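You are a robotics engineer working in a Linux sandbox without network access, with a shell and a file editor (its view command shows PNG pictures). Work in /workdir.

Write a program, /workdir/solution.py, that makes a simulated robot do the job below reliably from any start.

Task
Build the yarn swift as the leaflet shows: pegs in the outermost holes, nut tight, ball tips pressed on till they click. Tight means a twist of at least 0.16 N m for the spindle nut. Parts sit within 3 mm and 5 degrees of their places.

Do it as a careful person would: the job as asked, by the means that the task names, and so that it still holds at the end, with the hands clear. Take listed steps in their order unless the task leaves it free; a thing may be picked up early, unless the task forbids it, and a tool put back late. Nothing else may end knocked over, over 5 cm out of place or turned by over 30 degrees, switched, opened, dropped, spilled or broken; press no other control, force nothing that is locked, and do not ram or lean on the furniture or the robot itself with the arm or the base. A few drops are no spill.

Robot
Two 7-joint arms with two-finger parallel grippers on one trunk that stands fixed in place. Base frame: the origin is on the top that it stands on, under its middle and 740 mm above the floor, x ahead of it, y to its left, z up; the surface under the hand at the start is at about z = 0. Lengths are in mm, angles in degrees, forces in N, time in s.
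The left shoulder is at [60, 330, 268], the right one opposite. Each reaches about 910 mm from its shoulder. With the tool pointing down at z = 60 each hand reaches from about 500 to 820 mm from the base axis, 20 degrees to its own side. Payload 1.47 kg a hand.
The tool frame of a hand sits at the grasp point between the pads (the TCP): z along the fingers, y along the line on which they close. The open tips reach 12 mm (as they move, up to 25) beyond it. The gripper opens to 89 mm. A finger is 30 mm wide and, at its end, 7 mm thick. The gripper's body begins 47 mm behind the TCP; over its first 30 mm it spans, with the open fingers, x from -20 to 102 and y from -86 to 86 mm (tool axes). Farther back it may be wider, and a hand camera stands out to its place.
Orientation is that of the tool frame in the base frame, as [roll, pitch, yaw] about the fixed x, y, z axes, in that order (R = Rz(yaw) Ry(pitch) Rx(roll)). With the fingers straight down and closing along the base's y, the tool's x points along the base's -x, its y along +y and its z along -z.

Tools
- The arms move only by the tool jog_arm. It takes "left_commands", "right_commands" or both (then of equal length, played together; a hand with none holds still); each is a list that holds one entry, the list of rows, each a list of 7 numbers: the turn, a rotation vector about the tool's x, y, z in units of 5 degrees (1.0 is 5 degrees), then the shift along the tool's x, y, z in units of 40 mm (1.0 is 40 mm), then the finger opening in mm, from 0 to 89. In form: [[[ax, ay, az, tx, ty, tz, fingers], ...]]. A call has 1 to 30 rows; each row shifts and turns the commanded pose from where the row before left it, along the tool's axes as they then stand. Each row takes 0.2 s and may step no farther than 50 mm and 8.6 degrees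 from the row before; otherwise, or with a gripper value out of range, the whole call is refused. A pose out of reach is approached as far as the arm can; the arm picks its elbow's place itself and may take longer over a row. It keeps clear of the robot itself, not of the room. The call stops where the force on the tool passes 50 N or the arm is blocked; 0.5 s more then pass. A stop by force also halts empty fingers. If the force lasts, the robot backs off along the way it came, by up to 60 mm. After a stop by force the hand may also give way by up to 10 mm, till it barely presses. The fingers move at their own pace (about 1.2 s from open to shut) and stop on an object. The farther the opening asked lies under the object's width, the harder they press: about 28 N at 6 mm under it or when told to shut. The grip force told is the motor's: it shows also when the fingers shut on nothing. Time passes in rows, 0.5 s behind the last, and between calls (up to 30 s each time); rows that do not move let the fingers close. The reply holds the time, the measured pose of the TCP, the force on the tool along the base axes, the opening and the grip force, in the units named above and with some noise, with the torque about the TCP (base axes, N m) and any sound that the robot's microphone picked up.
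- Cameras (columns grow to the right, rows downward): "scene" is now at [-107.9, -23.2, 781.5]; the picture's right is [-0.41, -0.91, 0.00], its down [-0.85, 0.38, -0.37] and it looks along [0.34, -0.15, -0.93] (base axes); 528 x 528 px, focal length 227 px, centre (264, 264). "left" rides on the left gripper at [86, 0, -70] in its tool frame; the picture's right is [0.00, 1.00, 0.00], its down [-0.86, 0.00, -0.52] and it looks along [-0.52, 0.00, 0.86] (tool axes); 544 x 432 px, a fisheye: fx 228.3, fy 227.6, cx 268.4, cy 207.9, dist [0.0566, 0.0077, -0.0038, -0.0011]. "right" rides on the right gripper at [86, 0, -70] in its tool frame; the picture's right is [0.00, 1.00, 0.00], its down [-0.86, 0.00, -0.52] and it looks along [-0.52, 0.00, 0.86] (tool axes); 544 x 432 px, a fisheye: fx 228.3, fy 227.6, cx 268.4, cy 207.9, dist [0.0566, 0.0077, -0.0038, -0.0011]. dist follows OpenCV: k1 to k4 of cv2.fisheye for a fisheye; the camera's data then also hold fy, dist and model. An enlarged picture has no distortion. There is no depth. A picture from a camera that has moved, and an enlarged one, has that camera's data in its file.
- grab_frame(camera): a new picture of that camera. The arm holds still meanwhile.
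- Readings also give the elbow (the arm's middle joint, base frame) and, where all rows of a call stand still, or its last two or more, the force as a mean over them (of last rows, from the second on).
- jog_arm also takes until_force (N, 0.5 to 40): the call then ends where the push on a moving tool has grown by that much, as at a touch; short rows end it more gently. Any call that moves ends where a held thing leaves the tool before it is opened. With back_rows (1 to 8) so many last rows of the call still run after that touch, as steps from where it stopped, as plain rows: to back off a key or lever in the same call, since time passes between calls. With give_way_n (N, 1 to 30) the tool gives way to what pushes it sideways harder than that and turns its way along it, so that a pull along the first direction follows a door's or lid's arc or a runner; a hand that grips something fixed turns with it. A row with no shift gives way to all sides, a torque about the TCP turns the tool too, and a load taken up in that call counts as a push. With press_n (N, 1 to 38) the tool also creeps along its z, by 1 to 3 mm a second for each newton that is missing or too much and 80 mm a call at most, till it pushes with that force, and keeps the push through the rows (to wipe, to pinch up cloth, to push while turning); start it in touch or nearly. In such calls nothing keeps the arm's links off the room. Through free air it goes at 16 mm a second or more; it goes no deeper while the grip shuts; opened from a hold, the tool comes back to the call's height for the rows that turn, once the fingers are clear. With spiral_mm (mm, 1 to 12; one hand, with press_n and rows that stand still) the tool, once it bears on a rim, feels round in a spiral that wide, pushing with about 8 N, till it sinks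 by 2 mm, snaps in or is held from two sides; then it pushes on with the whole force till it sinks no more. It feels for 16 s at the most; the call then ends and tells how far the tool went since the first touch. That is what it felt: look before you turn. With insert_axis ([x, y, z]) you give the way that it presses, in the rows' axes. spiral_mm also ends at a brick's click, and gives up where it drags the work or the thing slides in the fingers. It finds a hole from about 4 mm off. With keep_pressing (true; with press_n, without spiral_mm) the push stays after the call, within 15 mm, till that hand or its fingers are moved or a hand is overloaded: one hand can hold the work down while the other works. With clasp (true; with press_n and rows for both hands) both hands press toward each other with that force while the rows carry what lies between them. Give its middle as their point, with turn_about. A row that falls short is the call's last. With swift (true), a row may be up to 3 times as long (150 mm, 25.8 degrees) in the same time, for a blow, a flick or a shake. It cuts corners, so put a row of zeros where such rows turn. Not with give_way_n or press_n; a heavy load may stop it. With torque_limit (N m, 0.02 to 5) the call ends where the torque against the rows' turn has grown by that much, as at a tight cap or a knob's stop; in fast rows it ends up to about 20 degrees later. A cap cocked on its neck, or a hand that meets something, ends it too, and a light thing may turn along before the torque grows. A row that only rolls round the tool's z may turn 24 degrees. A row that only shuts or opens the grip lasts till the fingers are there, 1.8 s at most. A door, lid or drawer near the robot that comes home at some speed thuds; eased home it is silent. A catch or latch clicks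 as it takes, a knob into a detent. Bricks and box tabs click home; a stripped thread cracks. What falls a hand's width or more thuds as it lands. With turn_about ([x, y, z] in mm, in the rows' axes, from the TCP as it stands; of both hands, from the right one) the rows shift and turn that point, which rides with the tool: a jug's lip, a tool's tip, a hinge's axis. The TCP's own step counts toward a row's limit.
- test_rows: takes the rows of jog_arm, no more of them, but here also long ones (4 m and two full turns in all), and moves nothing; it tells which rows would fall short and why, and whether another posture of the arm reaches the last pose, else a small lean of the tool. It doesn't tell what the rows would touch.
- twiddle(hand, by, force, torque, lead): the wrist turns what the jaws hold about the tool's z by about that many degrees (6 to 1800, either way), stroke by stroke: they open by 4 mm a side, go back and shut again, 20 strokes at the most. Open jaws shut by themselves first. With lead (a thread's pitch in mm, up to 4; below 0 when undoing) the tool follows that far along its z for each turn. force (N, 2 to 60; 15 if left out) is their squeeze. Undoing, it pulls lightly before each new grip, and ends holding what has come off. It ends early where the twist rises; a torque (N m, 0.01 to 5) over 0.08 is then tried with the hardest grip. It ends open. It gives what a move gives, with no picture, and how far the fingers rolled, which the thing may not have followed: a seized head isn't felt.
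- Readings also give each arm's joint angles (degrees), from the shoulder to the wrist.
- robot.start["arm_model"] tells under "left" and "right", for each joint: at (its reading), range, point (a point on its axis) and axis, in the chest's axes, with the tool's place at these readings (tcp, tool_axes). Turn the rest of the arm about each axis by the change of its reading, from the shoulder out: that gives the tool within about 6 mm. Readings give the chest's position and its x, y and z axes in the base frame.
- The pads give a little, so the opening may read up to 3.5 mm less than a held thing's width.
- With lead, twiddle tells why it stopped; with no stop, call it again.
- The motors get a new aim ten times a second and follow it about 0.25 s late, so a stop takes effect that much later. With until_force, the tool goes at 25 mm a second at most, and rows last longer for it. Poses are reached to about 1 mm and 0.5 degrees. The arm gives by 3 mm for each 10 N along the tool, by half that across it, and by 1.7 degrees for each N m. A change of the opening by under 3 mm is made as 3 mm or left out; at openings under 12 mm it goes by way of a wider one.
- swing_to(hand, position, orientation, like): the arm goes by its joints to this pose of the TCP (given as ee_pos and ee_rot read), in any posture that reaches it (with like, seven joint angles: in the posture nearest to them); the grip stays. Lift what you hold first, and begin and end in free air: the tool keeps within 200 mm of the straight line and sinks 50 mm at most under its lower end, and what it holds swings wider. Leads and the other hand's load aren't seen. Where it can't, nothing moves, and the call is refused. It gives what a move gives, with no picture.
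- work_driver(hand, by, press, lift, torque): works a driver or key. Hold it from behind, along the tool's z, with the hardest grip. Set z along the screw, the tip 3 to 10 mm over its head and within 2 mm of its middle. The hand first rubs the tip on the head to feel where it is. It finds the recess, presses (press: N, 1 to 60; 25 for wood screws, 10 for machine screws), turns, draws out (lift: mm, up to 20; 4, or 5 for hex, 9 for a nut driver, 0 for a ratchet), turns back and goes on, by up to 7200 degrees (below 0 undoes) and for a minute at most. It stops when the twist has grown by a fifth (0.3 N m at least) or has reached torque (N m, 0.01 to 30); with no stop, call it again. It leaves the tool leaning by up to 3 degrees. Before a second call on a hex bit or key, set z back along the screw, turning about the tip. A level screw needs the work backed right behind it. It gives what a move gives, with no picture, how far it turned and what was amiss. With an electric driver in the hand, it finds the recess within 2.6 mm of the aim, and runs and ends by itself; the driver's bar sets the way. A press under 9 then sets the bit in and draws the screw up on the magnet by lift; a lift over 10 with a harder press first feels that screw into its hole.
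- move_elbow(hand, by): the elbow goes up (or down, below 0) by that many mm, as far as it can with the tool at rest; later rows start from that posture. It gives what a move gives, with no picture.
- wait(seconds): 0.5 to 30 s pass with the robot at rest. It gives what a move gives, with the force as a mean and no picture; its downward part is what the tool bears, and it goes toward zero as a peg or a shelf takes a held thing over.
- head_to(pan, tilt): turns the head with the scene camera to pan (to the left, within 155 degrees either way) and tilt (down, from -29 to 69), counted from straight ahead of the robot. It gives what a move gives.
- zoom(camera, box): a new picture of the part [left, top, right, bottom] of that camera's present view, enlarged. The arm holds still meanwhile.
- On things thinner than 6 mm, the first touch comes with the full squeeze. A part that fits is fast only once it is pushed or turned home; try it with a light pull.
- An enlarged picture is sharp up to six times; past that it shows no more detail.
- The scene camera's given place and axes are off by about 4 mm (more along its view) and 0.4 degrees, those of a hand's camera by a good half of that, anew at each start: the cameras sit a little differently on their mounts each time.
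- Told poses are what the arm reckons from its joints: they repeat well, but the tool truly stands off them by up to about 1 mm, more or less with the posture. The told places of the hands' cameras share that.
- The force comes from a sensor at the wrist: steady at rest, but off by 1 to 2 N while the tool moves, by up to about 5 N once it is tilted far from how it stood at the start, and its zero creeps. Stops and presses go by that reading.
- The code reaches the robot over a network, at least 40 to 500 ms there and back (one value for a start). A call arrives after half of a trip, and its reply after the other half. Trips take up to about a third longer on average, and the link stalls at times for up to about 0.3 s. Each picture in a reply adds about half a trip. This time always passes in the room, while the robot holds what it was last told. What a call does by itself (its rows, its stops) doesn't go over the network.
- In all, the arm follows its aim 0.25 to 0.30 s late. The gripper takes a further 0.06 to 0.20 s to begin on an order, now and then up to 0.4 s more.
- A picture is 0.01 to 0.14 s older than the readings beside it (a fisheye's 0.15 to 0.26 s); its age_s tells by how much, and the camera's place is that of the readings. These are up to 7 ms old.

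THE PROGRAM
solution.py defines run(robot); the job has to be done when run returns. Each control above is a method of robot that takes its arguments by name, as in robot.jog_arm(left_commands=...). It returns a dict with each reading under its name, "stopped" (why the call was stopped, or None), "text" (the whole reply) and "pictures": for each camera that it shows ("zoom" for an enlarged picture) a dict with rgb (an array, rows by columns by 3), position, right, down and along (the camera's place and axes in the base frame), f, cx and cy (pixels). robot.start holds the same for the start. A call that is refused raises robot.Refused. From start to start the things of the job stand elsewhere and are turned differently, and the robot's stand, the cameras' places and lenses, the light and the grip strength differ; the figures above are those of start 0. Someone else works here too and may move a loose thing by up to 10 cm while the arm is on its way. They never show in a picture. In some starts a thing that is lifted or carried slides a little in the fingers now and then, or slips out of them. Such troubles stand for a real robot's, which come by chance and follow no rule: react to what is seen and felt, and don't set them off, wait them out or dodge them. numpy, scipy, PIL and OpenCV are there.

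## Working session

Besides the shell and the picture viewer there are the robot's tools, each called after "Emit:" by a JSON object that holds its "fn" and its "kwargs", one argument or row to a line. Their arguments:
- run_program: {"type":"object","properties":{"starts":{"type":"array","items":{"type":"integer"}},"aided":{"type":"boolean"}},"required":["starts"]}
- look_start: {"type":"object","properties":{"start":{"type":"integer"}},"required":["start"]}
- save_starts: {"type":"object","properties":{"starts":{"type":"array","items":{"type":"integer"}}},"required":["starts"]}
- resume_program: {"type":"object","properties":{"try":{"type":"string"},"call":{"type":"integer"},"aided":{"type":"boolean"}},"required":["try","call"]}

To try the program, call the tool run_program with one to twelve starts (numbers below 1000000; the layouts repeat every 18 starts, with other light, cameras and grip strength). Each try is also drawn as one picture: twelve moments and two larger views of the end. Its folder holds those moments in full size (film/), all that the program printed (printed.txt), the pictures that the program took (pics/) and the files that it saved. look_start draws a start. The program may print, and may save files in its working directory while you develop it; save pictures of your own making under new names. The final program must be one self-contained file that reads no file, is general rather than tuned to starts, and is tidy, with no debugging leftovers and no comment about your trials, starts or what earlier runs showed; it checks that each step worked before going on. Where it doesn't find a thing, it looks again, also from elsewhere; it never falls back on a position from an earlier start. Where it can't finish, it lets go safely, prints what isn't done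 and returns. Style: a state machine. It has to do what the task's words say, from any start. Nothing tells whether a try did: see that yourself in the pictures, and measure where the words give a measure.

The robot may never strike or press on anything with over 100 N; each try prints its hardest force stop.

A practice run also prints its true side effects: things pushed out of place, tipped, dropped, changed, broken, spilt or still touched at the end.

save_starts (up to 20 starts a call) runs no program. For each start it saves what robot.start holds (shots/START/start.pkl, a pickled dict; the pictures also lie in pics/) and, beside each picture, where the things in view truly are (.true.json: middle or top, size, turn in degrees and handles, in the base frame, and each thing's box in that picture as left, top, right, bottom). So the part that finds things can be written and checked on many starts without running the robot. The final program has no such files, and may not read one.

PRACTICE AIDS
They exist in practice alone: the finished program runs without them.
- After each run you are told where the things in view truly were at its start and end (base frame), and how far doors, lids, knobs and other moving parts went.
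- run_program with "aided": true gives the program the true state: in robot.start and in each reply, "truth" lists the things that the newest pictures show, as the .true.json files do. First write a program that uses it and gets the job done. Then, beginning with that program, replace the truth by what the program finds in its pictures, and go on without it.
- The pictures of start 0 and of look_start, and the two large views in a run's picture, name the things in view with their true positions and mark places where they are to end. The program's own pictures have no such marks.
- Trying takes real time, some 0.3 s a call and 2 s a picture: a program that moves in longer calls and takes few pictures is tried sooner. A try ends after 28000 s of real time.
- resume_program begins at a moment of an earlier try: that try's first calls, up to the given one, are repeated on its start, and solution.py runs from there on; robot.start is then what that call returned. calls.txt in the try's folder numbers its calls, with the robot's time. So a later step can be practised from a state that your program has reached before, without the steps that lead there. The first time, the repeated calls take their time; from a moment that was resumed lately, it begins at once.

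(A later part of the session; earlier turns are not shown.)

```bash
cd /workdir && wc -l src/*.py && cat src/60_job.py
```

```text
  116 src/00_head.py
  180 src/10_parts.py
  317 src/20_vision.py
  248 src/30_arms.py
  221 src/40_room.py
  243 src/50_plan.py
  554 src/60_job.py
 1879 total


# ---------------------------------------------------------------- the job

TABLE_LENGTH = 1400.
SURVEY_BOX, SURVEY_LEVEL = [130, 0, 410, 245], 430.
# Sets of places to look down from: x, and the distances from the table's right edge.
VIEWS = ((310, (260, 710, 1160)), (250, (170, 520, 870, 1220)), (380, (330, 620, 910, 1200)))
ARM_END = [Block(-60, 20, 33.6, -18, 0), Bore(0, 0, 5.05)]
PEG_END = [Drum(80, 7, PEG_SHOULDER, 7, 'top'), *STUD]
SEEN, FAINT = .45, .3
NUT_PITCH, NUT_TWIST = 1.25, .23
# Where to try a part that catches on an edge: along the fingers and across them.
SIDESTEPS = ((0, 0), (1.3, 0), (-1.3, 0), (0, 1.3), (0, -1.3), (2.4, 0), (-2.4, 0))
# For each step: how many troubles, and how many choices of a move, are borne.
TROUBLES, CHOICES = 10, 16


class Job:
    """The state machine. Each state is a method that returns the next one."""

    def __init__(self, robot):
        readings = {key: value for key, value in robot.start.items() if key != 'pictures'}
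        self.hands = [Hand(robot, name, readings) for name in ('left', 'right')]
        self.room = Room(self.hands, table_sides([Picture(robot.start['pictures']['scene'])]))
        self.built, self.parked = [], set()
        self.worker = self.site = self.part = self.move = self.target = None
        self.hand, self.free_level = self.hands[0], 0.
        self.aside = self.offered = self.home = False
        self.surveys = self.troubles = self.choices = self.catches = 0

    @property
    def step(self):
        return STEPS[len(self.built)]

    @property
    def next_plan(self):
        """The state that plans anew; the base's site is open till the base stands on it."""
        return self.choose if self.built else self.plan_site

    # -- moving

    def park(self, hand):
        if hand.name in self.parked:
            return
        foot = hand.chain.shoulder * [1, 1, 0]
        for azimuth in np.sign(foot[1]) * np.array([60, 30, 0]):
            pose = downward(foot + flat(azimuth) * 250 + UP * 560, azimuth)
            if self.room.clearance(hand, hand.chain.inverse(pose)[0], self.room.walls(), gripper_balls(89))[0] > 25:
                break
        self.room.travel(hand, pose)
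        self.parked.add(hand.name)

    def park_others(self, hand):
        for other in self.hands:
            if other is not hand:
                self.park(other)

    def send(self, hand, pose):
        """Brings a hand to a pose in free air, with the other one out of the way."""
        self.park_others(hand)
        self.parked.discard(hand.name)
        self.hand, self.free_level = hand, 0.
        self.room.travel(hand, pose)
        self.free_level = pose[2, 3]

    def aim_at(self, target):
        self.move = self.move._replace(put=target @ inv(self.target) @ self.move.put)
        self.target = target

    def seat_pose(self):
        """The tool's pose with the held part in its place."""
        return self.move.put @ inv(self.move.hold) @ inv(self.hand.load_pose)

    def close_on_part(self):
        self.hand.set_fingers(0)
        if abs(self.hand.width + 1.5 - self.move.width) > 3.5:
            raise Trouble(f'the fingers did not close on the {self.part.name}')

    def let_go(self):
        """Opens the fingers and rises to where the camera sees the part."""
        hand, part = self.hand, self.part
        if hand.load:
            level = upright(place_of(self.target), yaw_of(hand.pose @ hand.load_pose))
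            part.pose = self.target if tilt_of(self.target) > 45 else level
        hand.set_fingers(self.move.width + 12)
        hand.load = None
        top = self.target[2, 3] + part.kind.top
        hand.move(raised(hand.aim, max(top, SPINDLE_TOP) + 50 - hand.pose[2, 3]), 15)

    def rise(self):
        """Takes the hand back up to the free air from which it came down."""
        self.hand.glide(raised(self.hand.aim, max(self.free_level - self.hand.pose[2, 3], 0)), 6)

    def touch_down(self, goal, step=1., force=3.):
        """Lowers the hand till it touches. Tells how far over the goal that was, or None."""
        hand = self.hand
        stopped = hand.glide(raised(hand.aim, goal[2, 3] - 4 - hand.pose[2, 3]), step, until_force=force)
        return hand.pose[2, 3] - goal[2, 3] if stopped else None

    def enter(self, rim, depth):
        """Leads the held part in by depth from the tool pose at which it meets the spindle."""
        hand, self.offered = self.hand, True
        hand.home_in(raised(rim, 4))
        if self.touch_down(raised(rim, 4 - depth), 1., 8) is not None:
            hand.jog([hand.aim] * 2, press_n=8, spiral_mm=5, insert_axis=(-UP @ hand.aim[:3, :3]).tolist())
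        if hand.pose[2, 3] > rim[2, 3] - depth + 2 or not hand.holding:
            raise Trouble(f'the {self.part.name} did not go over the spindle')

    def start_push(self, seat, rim, free):
        """Leads the hand from over the rim to the height at which the fit gets tight, and takes up the cross's play."""
        self.hand.home_in(raised(seat, rim + 3))
        self.hand.move(raised(self.hand.aim, free - rim - 3), 1)
        return Push(self.hand, place_of(self.built[LOWER_ARM].pose), seat, free)

    # -- measuring

    def measure(self, part):
        """Measures a part that lies under the hand. One that went missing may have fallen over."""
        kind, strayed = part.kind, bool(part.misses) and part.name in RESTS
        middle = carry(part.pose, UP * (50 if part.name == 'base' else kind.top / 2))
        radius = 70 if kind.length else max(kind.width, kind.top * .8) / 2 + 20
        picture = self.hand.look(middle, radius * (1.4 if strayed else 1))
        if strayed:
            found = fit_rest(picture, part)
            if found.support > SEEN:
                part.pose = found.pose
            elif part.fallen:
                raise Trouble(f'the {part.name} is not where it was seen')
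        if not part.fallen:
            self.measure_upright(part, picture)

    def measure_upright(self, part, picture):
        """Measures a part that rests as it should. A bar may turn out to be its twin."""
        kind, name = part.kind, part.name

        def fitted(as_name):
            return fit([picture], KINDS[as_name].solids, part.pose,
                       (8, 8, 3, 0, 0, 3) if kind.length else (8, 8, 0, 0, 0, 0), (15, 15, 0))

        if kind.length:
            notched, plain = TWINS[kind.patch]
            mouth = [Notch(kind.width / 2 + 1.8, kind.width, kind.top)]
            name = notched if shows(picture, mouth, fitted(notched).pose) > .5 else plain
        found = fitted(name)
        centre = SPINDLE if name == 'base' else KINDS[name].solids[-1:]
        if found.support < SEEN or kind.length and shows(picture, centre, found.pose) < SEEN:
            raise Trouble(f'the {part.name} is not where it was seen')
        if name != part.name:
            twin, = self.room.named(name)
            if twin.fitted:
                raise Trouble(f'the {part.name} is not recognised')
            twin.name, part.name = part.name, name
        shift = place_of(found.pose - part.pose) * [1, 1, 0]
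        if name == 'peg':
            rack, = self.room.named('rack')
            rack.pose = shifted(rack.pose, shift)
            self.room.fill_rack()
        else:
            part.pose = frame(place_of(part.pose) + shift, found.pose[:3, :3])

    def measure_load(self, carried):
        """Measures where the fingers have taken their part or, once it was carried, how far it has slid in them."""
        hand = self.hand
        part, pose = hand.load, hand.pose @ hand.load_pose
        kind, long = part.kind, part.kind.length > 0 or part.name == 'peg'
        reach = 45 if kind.length else max(kind.width, kind.top * .7) / 2 + 22
        pictures = [hand.look(carry(pose, UP * kind.top * .6), reach)]
        if kind.length:
            pictures.append(hand.look(carry(pose, (kind.length / 4 + 40, 0, kind.top)), 60))
        if carried:
            pads = frame(carry(inv(hand.load_pose), UP * 15))
            found = fit(pictures, kind.solids, pose, (0, .4, 3, 0, 2 * long, 0), (0, 0, 9), pads)
        else:
            found = fit(pictures, kind.solids, pose, (3, .4, 0, 0, 0, 0), (5, 0, 0))
        if kind.length:
            found = fit(pictures[:1], kind.solids[-1:], found.pose, (2, 1, 0, 0, 0, 0), (2, 0, 0))
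        if found.support < SEEN:
            raise Trouble(f'the {part.name} is not in the fingers as it was taken')
        hand.load_pose = inv(hand.pose) @ found.pose

    def measure_seat(self):
        """Measures the spindle, hole or stud that the present part goes onto."""
        step, carrier = self.step, self.built[self.step.on]
        if step.name == 'peg':
            pose, solids, height = carrier.pose @ step.place, ARM_END, 0
        elif step.name == 'ball':
            pose, solids, height = carrier.pose, PEG_END, PEG_TOP - 5
        else:
            pose, solids, height = self.built[0].pose, SPINDLE, SPINDLE_TOP - 4
        pictures = [self.hand.look(place_of(pose) + UP * height, 26)]
        found = fit(pictures, solids, pose, (5, 5, 0, 0, 0, 2 * (step.name == 'peg')), (11, 11, 0))
        if step.name == 'peg' and found.support > SEEN:
            found = fit(pictures, solids[1:], found.pose, (5, 5, 0, 0, 0, 0), (3, 3, 0))
        if found.support < SEEN:
            raise Trouble(f'the place for the {step.name} is not where it was')
        shift = place_of(found.pose - pose)
        target = shifted(carrier.pose @ step.place, shift)
        if step.name in PUSH_FITS:
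            hub = place_of(self.built[LOWER_ARM].pose)
            self.turn_cross(wrap(heading_of(place_of(found.pose) - hub) - heading_of(place_of(pose) - hub)))
        else:
            self.shift_swift(shift)
        self.aim_at(target)

    def shift_swift(self, by):
        for part in self.built:
            part.pose = shifted(part.pose, by)

    def turn_cross(self, by):
        hub = place_of(self.built[LOWER_ARM].pose)
        for part in self.built[LOWER_ARM:]:
            part.pose = upright(hub, by) @ frame(-hub) @ part.pose

    # -- states

    def survey(self):
        """Looks down on the whole table."""
        right, pictures = self.room.table_sides[0], []
        x, ys = VIEWS[self.surveys % len(VIEWS)]
        self.surveys += 1
        for y in right + np.array(ys):
            self.send(min(self.hands, key=lambda h: abs(h.chain.shoulder[1] - y)), downward((x, y, SURVEY_LEVEL), 0))
            pictures.append(self.hand.zoom(SURVEY_BOX))
        right = min(right, table_sides(pictures)[0])
        self.room.table_sides = right, right + TABLE_LENGTH
        self.room.take_stock(pictures)
        for peg in self.room.named('peg'):
            if peg.pose is None:
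                peg.misses.clear()
        self.room.fill_rack()
        if self.room.missing():
            raise Trouble(f'the {self.room.missing()[0].name} was not found')
        if self.worker is None:
            leaflet, = self.room.named('leaflet')
            near, far = sorted(self.room.named('base', 'foot'), key=lambda p: norm(place_of(p.pose - leaflet.pose)))
            near.name, far.name = 'base', 'foot'
        return self.next_plan

    def search(self):
        """Looks down on the place where a part went missing."""
        last = self.room.missing()[0].misses
        if last:
            right, left = self.room.table_sides
            y = np.clip(last[-1][1, 3], right + 200, left - 200)
            self.send(min(self.hands, key=lambda h: abs(h.chain.shoulder[1] - y)), downward((310, y, SURVEY_LEVEL), 0))
            self.room.take_stock([self.hand.zoom(SURVEY_BOX)])
        return self.survey if self.room.missing() else self.next_plan

    def plan_site(self):
        """Picks the hand that builds, and a place for the base that leaves room for every step."""
        base, = self.room.named('base')
        first = [*base.misses, base.pose][0]
        self.worker = min(self.hands, key=lambda h: norm(h.chain.shoulder - place_of(first)))
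        self.park_others(self.worker)
        most = 0
        for site in islice(rank_sites(self.room, self.worker, first), 8):
            steps = rehearse(self.room, self.worker, site)
            if steps > most:
                self.site, most = site, steps
            if most == len(STEPS):
                break
        if not most:
            raise Trouble('there is no room to build the swift')
        return self.choose

    def choose(self):
        """Picks a part for the next step and the way to take it. If need be it is first righted or set down nearer."""
        if len(self.built) == len(STEPS):
            return self.finish
        self.choices += 1
        if self.choices > CHOICES:
            return self.give_up
        room, step, self.part = self.room, self.step, None
        self.offered = self.home = False
        target = self.site if step.on is None else self.built[step.on].pose @ step.place
        spare = [part for part in room.named(step.name) if not part.fitted]
        spare = [part for part in spare if not part.fallen] or spare
        self.park_others(self.worker)
        for room.leeway in (0., 12.):
            move = best_of(room, moves_toward(room, self.worker, spare, target))
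            self.aside = not move or needs_righting(move.part)
            if not move:
                self.park(self.worker)
                move = best_relay(room, self.worker, spare, target)
            if move:
                self.part, self.move, self.target = move.part, move, move.put @ inv(move.hold) if self.aside else target
                return self.approach
        raise Trouble(f'the {step.name} cannot be brought to its place')

    def approach(self):
        """Measures the part from above. If it is another or lies otherwise than thought, the plan is made anew."""
        hand, part = self.move.hand, self.part
        self.send(hand, raised(self.move.pick, HOVER))
        hand.set_fingers(self.move.width + FINGER_PLAY)
        name, before = part.name, part.pose
        self.measure(part)
        turned = abs(tilt_of(part.pose) - tilt_of(before)) > 1 or norm(turn_between(before, part.pose)) > 8
        if turned or part.name != name:
            return self.next_plan
        self.move = self.move._replace(pick=part.pose @ inv(before) @ self.move.pick)
        return self.pick

    def pick(self):
        hand, part, pick = self.hand, self.part, self.move.pick
        hand.move(raised(pick, 45))
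        hand.move(raised(pick, 10), 6, until_force=8)
        hand.home_in(raised(pick, 4), .6)
        hand.move(raised(hand.aim, pick[2, 3] - hand.pose[2, 3]), 2)
        self.close_on_part()
        miss = place_of(inv(hand.pose) @ pick) * [1, 0, 1]
        hand.load, hand.load_pose = part, frame(miss) @ inv(self.move.hold)
        if not (self.aside or part.fallen or part.name == 'base'):
            self.measure_load(carried=False)
        hand.move(raised(hand.aim, 24), 4)
        hand.move(raised(hand.aim, HOVER - 24), 12)
        return self.bring

    def bring(self):
        part = self.part
        if not self.aside and self.built:
            self.aim_at(self.built[self.step.on].pose @ self.step.place)
        self.send(self.hand, raised(self.move.put, rise_over(part.name, self.target)))
        if not self.hand.holding:
            raise Trouble(f'the {part.name} has left the fingers')
        if self.aside or part.name == 'base':
            return self.set_down
        self.measure_load(carried=True)
        if not part.kind.length:
            self.measure_seat()
        return self.push_in if part.name in PUSH_FITS else self.start_nut if part.name == 'nut' else self.thread_on

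    def set_down(self):
        seat = self.seat_pose()
        self.hand.move(raised(seat, 24))
        self.touch_down(raised(seat, 10), 4, 5)
        self.touch_down(seat)
        self.let_go()
        return self.next_plan if self.aside else self.calibrate

    def thread_on(self):
        """Slides a part down the spindle."""
        hand, seat = self.hand, self.seat_pose()
        rim = raised(seat, SPINDLE_TOP - self.target[2, 3])
        if self.part.name in ('foot', 'upper arm'):
            rim = raised(rim, -self.part.kind.top / 2)
        self.enter(rim, 6)
        for _ in range(4):
            if hand.pose[2, 3] > seat[2, 3] + 8:
                self.touch_down(raised(seat, 9), 2.5, 6)
            over = self.touch_down(seat, 1.2, 4)
            if over is None or over < 2.5:
                return self.check
        raise Trouble(f'the {self.part.name} did not go down to its place')

    def start_nut(self):
        self.enter(raised(self.seat_pose(), SPINDLE_TOP - self.target[2, 3]), 6)
        self.touch_down(raised(self.hand.aim, -6), .6, 3)
        self.hand.load, self.part.pose = None, self.target
        return self.screw_down

    def screw_down(self):
        hand = self.hand
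        for _ in range(6):
            stopped = hand.call('twiddle', hand=hand.name, by=1800, force=15, torque=.07, lead=NUT_PITCH)['stopped']
            hand.aim, hand.opening = hand.pose, hand.width
            if stopped and hand.pose[2, 3] < self.move.put[2, 3] + 3:
                return self.tighten
        raise Trouble('the nut does not run down')

    def tighten(self):
        """Turns the nut by small steps till the wrist feels the twist. Bearing down keeps the base from turning."""
        hand = self.hand
        hand.move(downward(place_of(self.move.put), yaw_of(hand.pose)), 2)
        self.close_on_part()
        hand.move(raised(hand.aim, -2.7), 1)
        rest = hand.reading('ft_torque')[2]
        for _ in range(20):
            hand.jog([hand.aim @ upright((0, 0, 0), turn) for turn in (1.5, 3)])
            if hand.reading('ft_torque')[2] - rest > NUT_TWIST:
                hand.move(raised(hand.aim, 2.7), 1.5)
                self.home = True
                return self.check
        raise Trouble('the nut does not get tight')

    def push_in(self):
        """Pushes a peg into its hole or a ball onto its stud, till it stays there without the fingers."""
        hand, seat = self.hand, self.seat_pose()
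        meets, tight, stays, enough, forces = PUSH_FITS[self.part.name]
        along, across = SIDESTEPS[self.catches % len(SIDESTEPS)]
        self.offered, hand.clicked = True, False
        push = self.start_push(shifted(seat, along * np.cross(UP, seat[:3, 1]) + across * seat[:3, 1]), meets, tight)
        for force in forces:
            push.press(force, enough)
            if push.height > stays:
                push.rock(1.2)
        push.press(forces[-1], enough)
        push.ease_off()
        self.home = hand.clicked
        if self.home:
            return self.check
        with suppress(Trouble):
            self.measure_load(carried=True)
        if hand.pose[2, 3] - self.seat_pose()[2, 3] > stays:
            self.catches += 1
            raise Trouble(f'the {self.part.name} has caught on an edge')
        return self.press_home

    def press_home(self):
        """Presses a peg or a ball the rest of its way with the shut fingertips."""
        hand, part = self.hand, self.part
        self.let_go()
        hand.set_fingers(0)
        turns, leans = lattice((0, 30, -30), (0, 15, -15)).T
        tips = downward(place_of(part.pose) + UP * part.kind.top, yaw_of(hand.pose) + turns, leans)
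        seats = tips @ frame(-UP * SHUT_TIP)
        stops = stops_for(self.room, part.name, seats, part.pose)
        scores = ease(self.room, hand, stops, self.room.obstacles(hand, without=self.built + [part]), 0)[0]
        push = self.start_push(seats[np.argmax(np.maximum(scores, -99) - abs(turns) / 9 - abs(leans))], 10, 6)
        for force in (18, 26, 34):
            push.press(force, -6)
            seated = part.name == 'peg' and push.force >= force and push.height < 2.5
            if hand.clicked or seated or push.force < force:
                break
            push.rock(1.5)
        push.ease_off()
        hand.move(raised(hand.aim, 30), 10)
        self.home = hand.clicked or seated
        if not self.home:
            raise Trouble(f'the {part.name} does not go home')
        return self.check

    def calibrate(self):
        """Measures the base from several sides, which also corrects the place of the hand's camera."""
        hand, base = self.hand, self.part
        hand.set_fingers(70)
        azimuth = heading_of(place_of(base.pose) - hand.chain.shoulder)
        tip, pictures = place_of(base.pose) + UP * SPINDLE_TOP, []
        for turn, back, height in ((-110, 0, 55), (0, 0, 55), (110, 0, 55), (70, 70, 45)):
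            self.send(hand, downward(tip + UP * height - flat(azimuth + turn) * back, azimuth + turn))
            pictures.append(hand.look(tip - UP * 50, 50))
        hand.mount, pose = fit_mount(pictures, base.kind.solids, base.pose)
        base.pose = upright(place_of(pose) * [1, 1, 0], yaw_of(pose))
        return self.tick_off

    def check(self):
        """Looks whether the part sits in its place, if need be from a second side."""
        hand, part = self.hand, self.part
        kind, loose = part.kind, not self.home and part.name in (*PUSH_FITS, 'nut')
        self.let_go()
        solids, height = (PEG_END, PEG_TOP - 5) if part.name == 'peg' else (kind.solids, kind.top)
        for turn in (0, -math.copysign(35, hand.joints[6])):
            if turn:
                hand.move(hand.aim @ upright((0, 0, 0), turn))
            picture = hand.look(place_of(part.pose) + UP * height, 60 if kind.length else 40)
            found = fit([picture], solids, raised(part.pose, 5 * loose),
                        (3, 3, 5 * loose, 0, 0, 3 * bool(kind.length)), (10, 10, 0))
            if found.support > (SEEN if part.name in PUSH_FITS else FAINT):
                break
        else:
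            self.offered = False
            raise Trouble(f'the {part.name} is not in its place')
        if loose:
            return self.find_nut if part.name == 'nut' else self.press_home
        part.pose = found.pose if part.name == 'peg' else frame(place_of(part.pose), found.pose[:3, :3])
        return self.tick_off

    def find_nut(self):
        """Brings the open fingers round a nut that sits loose on the spindle."""
        hand, nut = self.hand, self.part
        found = fit([hand.look(place_of(nut.pose) + UP * nut.kind.top, 40)], nut.kind.solids,
                    raised(nut.pose, 6), (.5, .5, 5, 0, 0, 0), (1, 1, 8))
        if found.support < FAINT:
            raise Trouble('the nut is not seen on the spindle')
        self.send(hand, raised(self.move.put, 50))
        hand.move(raised(self.move.put, max(found.pose[2, 3] - nut.pose[2, 3], 0)), 4, until_force=8)
        return self.screw_down

    def tick_off(self):
        self.part.fitted, self.offered = True, False
        self.troubles = self.choices = self.catches = 0
        self.built.append(self.part)
        return self.measure_cross if self.part.name == 'nut' else self.choose

    def measure_cross(self):
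        """Measures how the cross is turned."""
        hand, upper = self.worker, self.built[UPPER_ARM]
        if not hand.load:
            hand.set_fingers(70)
        azimuth = heading_of(place_of(upper.pose) - hand.chain.shoulder)
        heading = azimuth + wrap(yaw_of(upper.pose) - azimuth, 180)
        self.send(hand, downward(place_of(upper.pose) + UP * (170 if hand.load else 130), heading))
        picture = hand.look(place_of(upper.pose) + flat(heading) * 70, 200)
        solids = upper.kind.solids[:-1]
        found = fit([picture], solids, best_turn(picture, solids, upper.pose, 44), (1, 1, 0, 0, 0, 2), (0, 0, 0))
        self.turn_cross(wrap(yaw_of(found.pose) - yaw_of(upper.pose)))
        return self.bring if hand.load else self.choose

    def recover(self):
        """Gets the hand into free air. It tries again with what it still holds, or looks for the part."""
        hand, part = self.hand, self.part
        if not hand.holding and hand.opening < 20:
            hand.load = None
            hand.set_fingers(max(hand.width, self.move.width) + FINGER_PLAY if part else 60)
        self.rise()
        if hand.holding:
            self.offered = False
            if self.troubles % 2 == 0 and part.name != 'peg':
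                self.move, self.target, self.aside = self.move._replace(put=self.move.pick), part.pose, True
            return self.measure_cross if part.name in PUSH_FITS and not self.aside else self.bring
        hand.load = None
        if self.offered:
            part.pose = self.move.put @ inv(self.move.hold)
            return self.check
        self.part = None
        if part and not part.fitted:
            if part in self.room.racked():
                self.room.named('rack')[0].lose()
            part.lose()
        return self.search if self.room.missing() else self.choose if self.built else self.survey

    def give_up(self):
        """Sets down what the hand holds, and tells what is left."""
        hand = self.hand
        print('Not done:', ', '.join(step.name for step in STEPS[len(self.built):]) or 'clearing the hands')
        with suppress(Trouble):
            self.rise()
            if hand.holding:
                self.send(hand, raised(self.move.pick, HOVER))
                self.touch_down(self.move.pick, 3, 5)
        with suppress(Trouble):
            hand.load = None
            hand.set_fingers(hand.width + FINGER_PLAY)
            self.rise()
            self.park(hand)

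    def finish(self):
        for hand in self.hands:
            self.park(hand)
        print('The yarn swift is built.')

    def run(self, state):
        while state:
            try:
                state = state()
            except Trouble as trouble:
                print(trouble)
                self.troubles += 1
                state = self.recover if self.troubles < TROUBLES else self.give_up


def run(robot):
    job = Job(robot)
    job.run(job.survey)
```

```bash
cd /workdir && cat src/50_plan.py
```

```text
# ---------------------------------------------------------------- planning

HOVER, FINGER_PLAY, FINGER_HALF = 70., 14., 15.
ARM_LEVEL = 70.
QUARTERS = (0, 90, 180, 270)
LOWER_ARM, UPPER_ARM = 4, 5

# A step of the leaflet: the part, the step whose part carries it, and its place on that part.
Step = namedtuple('Step', 'name on place')
STEPS = [
    Step('base', None, np.eye(4)),
    Step('foot', 0, upright((0, 0, 0), 90)),
    Step('spacer', 0, frame((0, 0, 22))),
    Step('washer', 0, frame((0, 0, 62))),
    Step('lower arm', 0, frame((0, 0, ARM_LEVEL))),
    Step('upper arm', LOWER_ARM, upright((0, 0, 0), 90)),
    Step('washer', 0, frame((0, 0, ARM_LEVEL + 18))),
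    Step('nut', 0, frame((0, 0, ARM_LEVEL + 28))),
    *(Step('peg', arm, upright(flat(yaw) * PEG_RADIUS + UP * 18, yaw))
      for arm in (LOWER_ARM, UPPER_ARM) for yaw in (0, 180)),
    *(Step('ball', peg, frame((0, 0, PEG_SHOULDER))) for peg in range(8, 12)),
]

# How a part is taken: the width between the fingers, how low their tips may go, and the choices
# of lean, of the place along a bar and of the camera's heading.
Grip = namedtuple('Grip', 'width floor leans offsets headings', defaults=((0,), (0,)))
GRIPS = {
    'base': Grip(8.2, 58, (0, 15, 28), (0,), range(0, 180, 15)),
    'foot': Grip(40, 2.5, (0, 12), (68,)),
    'lower arm': Grip(34, 2, (0, 12, -12), (44, 70), (180, 0)),
    'upper arm': Grip(34, 2, (0, 12, -12), (44, 70), (180, 0)),
    'spacer': Grip(38, 27, (0, 12, -12)),
    'washer': Grip(32, 1, (0, 7, -7)),
    'nut': Grip(30.5, 3, (0,)),
    'peg': Grip(14, 45, (0, 15, -15, 30)),
    'ball': Grip(27.8, 1.5, (0, 12, -12)),
}
# Leans that only serve to fetch a small part out of a tight corner.
STEEP_LEANS = (0, 12, 20, 27, 33, -20, -27, -35, -45)
# The hand can lean this far either way at the table, so it rights a fallen part by up to their difference.
LEAST_LEAN, MOST_LEAN = -62, 33
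FALLEN_LEANS = (LEAST_LEAN, -45, -20, 0, 20, MOST_LEAN)
FALLEN_OFFSETS = {'base': (34, 60), 'peg': (6, -24, 34), 'ball': (-2,)}

# A push fit: the heights over its seat at which a part meets its mate, gets tight, stays on by itself
# and is handed over to the fingertips; and the steps of force that the fingers' hold bears.
PushFit = namedtuple('PushFit', 'meets tight stays enough forces')
PUSH_FITS = {'peg': PushFit(PEG_STEM, 12.5, 10.5, 4, (7, 11, 14)),
             'ball': PushFit(PEG_TOP - PEG_SHOULDER, 9.5, 8, 6, (3.5, 5, 6.5))}
PUSH_TILT = 7.

# hold is the tool's pose in the part's frame; pick and put are the tool's poses in the room.
Move = namedtuple('Move', 'score hand part width hold pick put')


def grip_of(part, steep):
    grip = GRIPS[part.name]
    if part.fallen:
        offsets = FALLEN_OFFSETS.get(part.name, (0,))
        grip = Grip(44 if part.name == 'spacer' else grip.width, 1.5, FALLEN_LEANS, offsets, (180, 0))
        return grip if steep else grip._replace(offsets=offsets[:1], headings=(180,))
    return grip._replace(leans=STEEP_LEANS) if steep and not part.kind.length else grip


def holds_of(part, grip):
    """Tool poses in a part's frame, each with its drawback."""
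    found, toll = [], .06 if part.fallen else 12 / max(*grip.leans, 1)
    for lean, offset, heading in product(grip.leans, grip.offsets, grip.headings):
        # The fingers' lower corner stands so near that their slanting edge meets the part low down.
        side, a = math.copysign(1, lean), math.radians(abs(lean))
        beside = min(FINGER_HALF * math.cos(a), min(part.kind.top / 4, 4) / max(math.tan(a), .01))
        corner = downward((offset, 0, grip.floor) + flat(heading) * side * beside, heading, lean)
        found.append((inv(part.rest) @ corner @ frame((-side * FINGER_HALF, 0, -tip_reach(grip.width))),
                      abs(lean) * toll + abs(offset - grip.offsets[0]) / 3))
    return found


def spins(name, pose):
    """A part's pose at each heading that will do as well."""
    turns = upright((0, 0, 0), np.arange(0., 360, 180 if KINDS[name].length else 15))
    return frame(place_of(pose), turns[:, :3, :3] @ pose[:3, :3])


def alike(part):
    """The poses in which a part would lie just as it does."""
    return spins(part.name, part.pose) if abs(part.pose[2, 2]) > .99 else part.pose[None]


def needs_righting(part):
    return part.fallen and part.name not in ('base', 'peg')


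def next_poses(part, target):
    """Where a part may go next: to the target or, if it has to be righted first, less tilted to where it lies."""
    if not needs_righting(part):
        return spins(part.name, target)
    now = round(tilt_of(part.pose))
    least = now + LEAST_LEAN - MOST_LEAN
    tilt = min([rest for rest in RESTS[part.name] if least <= rest < now], default=least)
    return spins(part.name, part.ground @ resting(part.name, tilt))


def rise_over(name, target):
    """How far over its place a part is brought, so that the camera sees that place."""
    if name in PUSH_FITS or tilt_of(target) > 5 or target[2, 3] < 1 and name != 'foot':
        return 60.
    return SPINDLE_TOP - target[2, 3] + (30 if KINDS[name].length else 62 if name == 'spacer' else 42)


def ease(room, hand, stops, obstacles, opening):
    """How well a hand can work at each of some poses: a score and the joint angles.

    stops holds these poses and, alike, the others that it passes on the same errand.
    """
    q, ok = hand.chain.inverse(np.concatenate(stops))
    gap = np.full(len(q), -1.)
    if ok.any():
        gap[ok] = room.clearance(hand, q[ok], obstacles, gripper_balls(opening))
    score = np.minimum(gap, 20) - np.maximum(abs(q[:, 6]) - 60, 0) / 20 - np.maximum(abs(q[:, 3] - 104) - 64, 0) / 2
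    return np.where(gap > 2, score, -np.inf).reshape(len(stops), -1).min(0), q[:len(stops[0])]


def stops_for(room, name, puts, target):
    """The tool's poses over a part's place, on it and, where it is pushed on, with the cross tipped."""
    stops = [puts, raised(puts, rise_over(name, target))]
    if name in PUSH_FITS and target[2, 3] > ARM_LEVEL:
        hub = place_of(room.named('base')[0].pose) + UP * ARM_LEVEL
        stops.append(tipping(hub, place_of(target), PUSH_TILT) @ puts)
    return stops


def moves_for(room, hand, part, targets, steep=False):
    """Ways for one hand to bring a part to one of the target poses, which share one place."""
    grip, target = grip_of(part, steep), targets[0]
    obstacles, opening = room.obstacles(hand, without=[part]), grip.width + FINGER_PLAY
    below = [p for p in room.parts if p.fitted and norm(place_of(p.pose)[:2] - place_of(target)[:2]) < 10]
    beside = room.obstacles(hand, without=[part] + below)
    found = []
    for hold, drawback in holds_of(part, grip):
        picks, puts = alike(part) @ hold, targets @ hold
        if not LEAST_LEAN - 1 < math.degrees(math.atan2(-puts[0, 2, 0], -puts[0, 2, 2])) < MOST_LEAN + 1:
            continue
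        pick_scores, pick_q = ease(room, hand, [picks, raised(picks, HOVER)], obstacles, opening)
        if pick_scores.max() == -np.inf:
            continue
        put_scores, put_q = ease(room, hand, stops_for(room, part.name, puts, target), beside, opening)
        scores = pick_scores[:, None] + put_scores - abs(pick_q[:, None, 6] - put_q[:, 6]) / 40 - drawback
        for i, j in zip(*np.unravel_index(np.argsort(-scores, None)[:4], scores.shape)):
            if scores[i, j] > -np.inf:
                found.append(Move(scores[i, j], hand, part, grip.width, hold, picks[i], puts[j]))
    return found


def can_carry(room, move):
    """Whether a free way leads from where a part is lifted to where it is lowered."""
    hand, name, load_pose = move.hand, move.part.name, inv(move.hold)
    ends = np.stack([raised(move.pick, HOVER), raised(move.put, rise_over(name, move.put @ load_pose))])
    q = hand.chain.inverse(ends)[0]
    balls = np.vstack([gripper_balls(move.width), placed(load_pose, part_balls(name))])
    obstacles = room.obstacles(hand, without=[move.part])
    return room.clearance(hand, q, obstacles, balls).min() > 1 and room.route(hand, *q, obstacles, balls) is not None


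def best_of(room, moves):
    return next((move for move in sorted(moves, key=lambda move: -move.score)[:8] if can_carry(room, move)), None)


def moves_toward(room, hand, parts, target):
    return [move for part in parts for move in moves_for(room, hand, part, next_poses(part, target))]


def rank_sites(room, hand, near):
    """Poses for the base foot near a pose, by the room that they leave the swift and the hand."""
    base, = room.named('base')
    grid = lattice(np.arange(-100., 241, 10), np.arange(-200., 201, 10), np.arange(-85., 86, 5))
    sites = upright(place_of(near) + grid * [1, 1, 0], yaw_of(near) + grid[:, 2])
    fixed = room.walls() + MAST + room.columns()
    lying = fixed + room.shapes(p for p in room.parts if p is not base)
    standing = fixed + room.shapes(room.named('leaflet', 'rack'))
    standing += [post(*place_of(p.pose)[:2], 60 if p.kind.length else 30, 0, 200)
                 for p in room.named('lower arm', 'upper arm', 'washer', 'nut', 'peg', 'ball')]

    def cross(radii, z, radius):
        return np.array([(*(flat(yaw) * r)[:2], z, radius) for yaw in QUARTERS for r in radii])

    ends = placed(sites, cross([PEG_RADIUS], 0, 0))[..., :2]
    spans = norm(ends - hand.chain.shoulder[:2])
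    score = np.minimum.reduce([norm(place_of(sites)[:, :2] - hand.chain.shoulder[:2]) - 195,
                               spans.min(1) - 130, 620 - spans.max(1), ends[..., 0].min(1) - 60,
                               ends[..., 1].min(1) - room.table_sides[0], room.table_sides[1] - ends[..., 1].max(1)])
    for obstacles, balls in ((lying, cross(range(30, 140, 26), 11, 22)),
                             (standing, np.vstack([cross(range(80, 210, 25), 78, 19), cross([PEG_RADIUS], 170, 25)]))):
        open_ = score > 0
        score[open_] = np.minimum(score[open_], gaps(obstacles, placed(sites[open_], balls)))
    score = np.minimum(score, 45) - norm(grid[:, :2]) / 60 - abs(grid[:, 2]) / 40 - 999 * (score < 5)
    while score.max() > -100:
        best = score.argmax()
        yield sites[best]
        score[norm((grid - grid[best]) * [1, 1, 2]) < 35] = -999


def landings(room, worker, part, target):
    """The part as it would lie at free places from which the worker can bring it on; the handiest first."""
    room, (right, left) = copy(room), room.table_sides
    room.parts = [other for other in room.parts if other is not part]
    taken = MAST + room.columns() + room.shapes(room.parts)
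    spots = lattice(np.arange(60., 520, 30), np.arange(right + 60, left - 60, 30), [0.])
    spots = spots[gaps(taken, placed(frame(spots), np.array([(0, 0, z, 60) for z in (10, 70, 130)]))) > 0]
    spots = spots[np.argsort(norm(spots - place_of(part.pose + target) / 2))]
    for spot, turn in product(spots[:120:5], (0, 45, -45, 90) if part.fallen or part.kind.length else (0,)):
        landing = Part(part.name, upright(spot, heading_of(worker.chain.shoulder - spot) + turn) @ part.rest)
        balls = placed(landing.pose, part_balls(part.name))
        if (np.all((balls[:, 0] > 0) & (balls[:, 1] > right) & (balls[:, 1] < left)) and gaps(taken, balls) > 15
                and any(move.score > 10 for move in moves_toward(room, worker, [landing], target))):
            yield landing


def best_relay(room, worker, parts, target):
    """A move that sets one of the parts down where the worker can take it."""
    for hand, part in product(sorted(room.hands, key=lambda h: h is not worker), parts):
        for landing in islice(landings(room, worker, part, target), 12):
            move = best_of(room, moves_for(room, hand, part, alike(landing), steep=True))
            if move:
                return move
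    return None


def rehearse(room, hand, site):
    """How many of the steps a hand can do with the base at a site."""
    room, built = copy(room), []
    room.parts = [copy(part) for part in room.parts]
    for step in STEPS:
        target = site if step.on is None else built[step.on].pose @ step.place
        spare = [part for part in room.named(step.name) if not part.fitted]
        move = best_of(room, moves_toward(room, hand, spare, target))
        part = move.part if move else spare[0]
        if not move and (part.kind.length and not part.misses or not any(landings(room, hand, part, target))):
            break
        part.pose, part.fitted = target, True
        built.append(part)
    return len(built)
```

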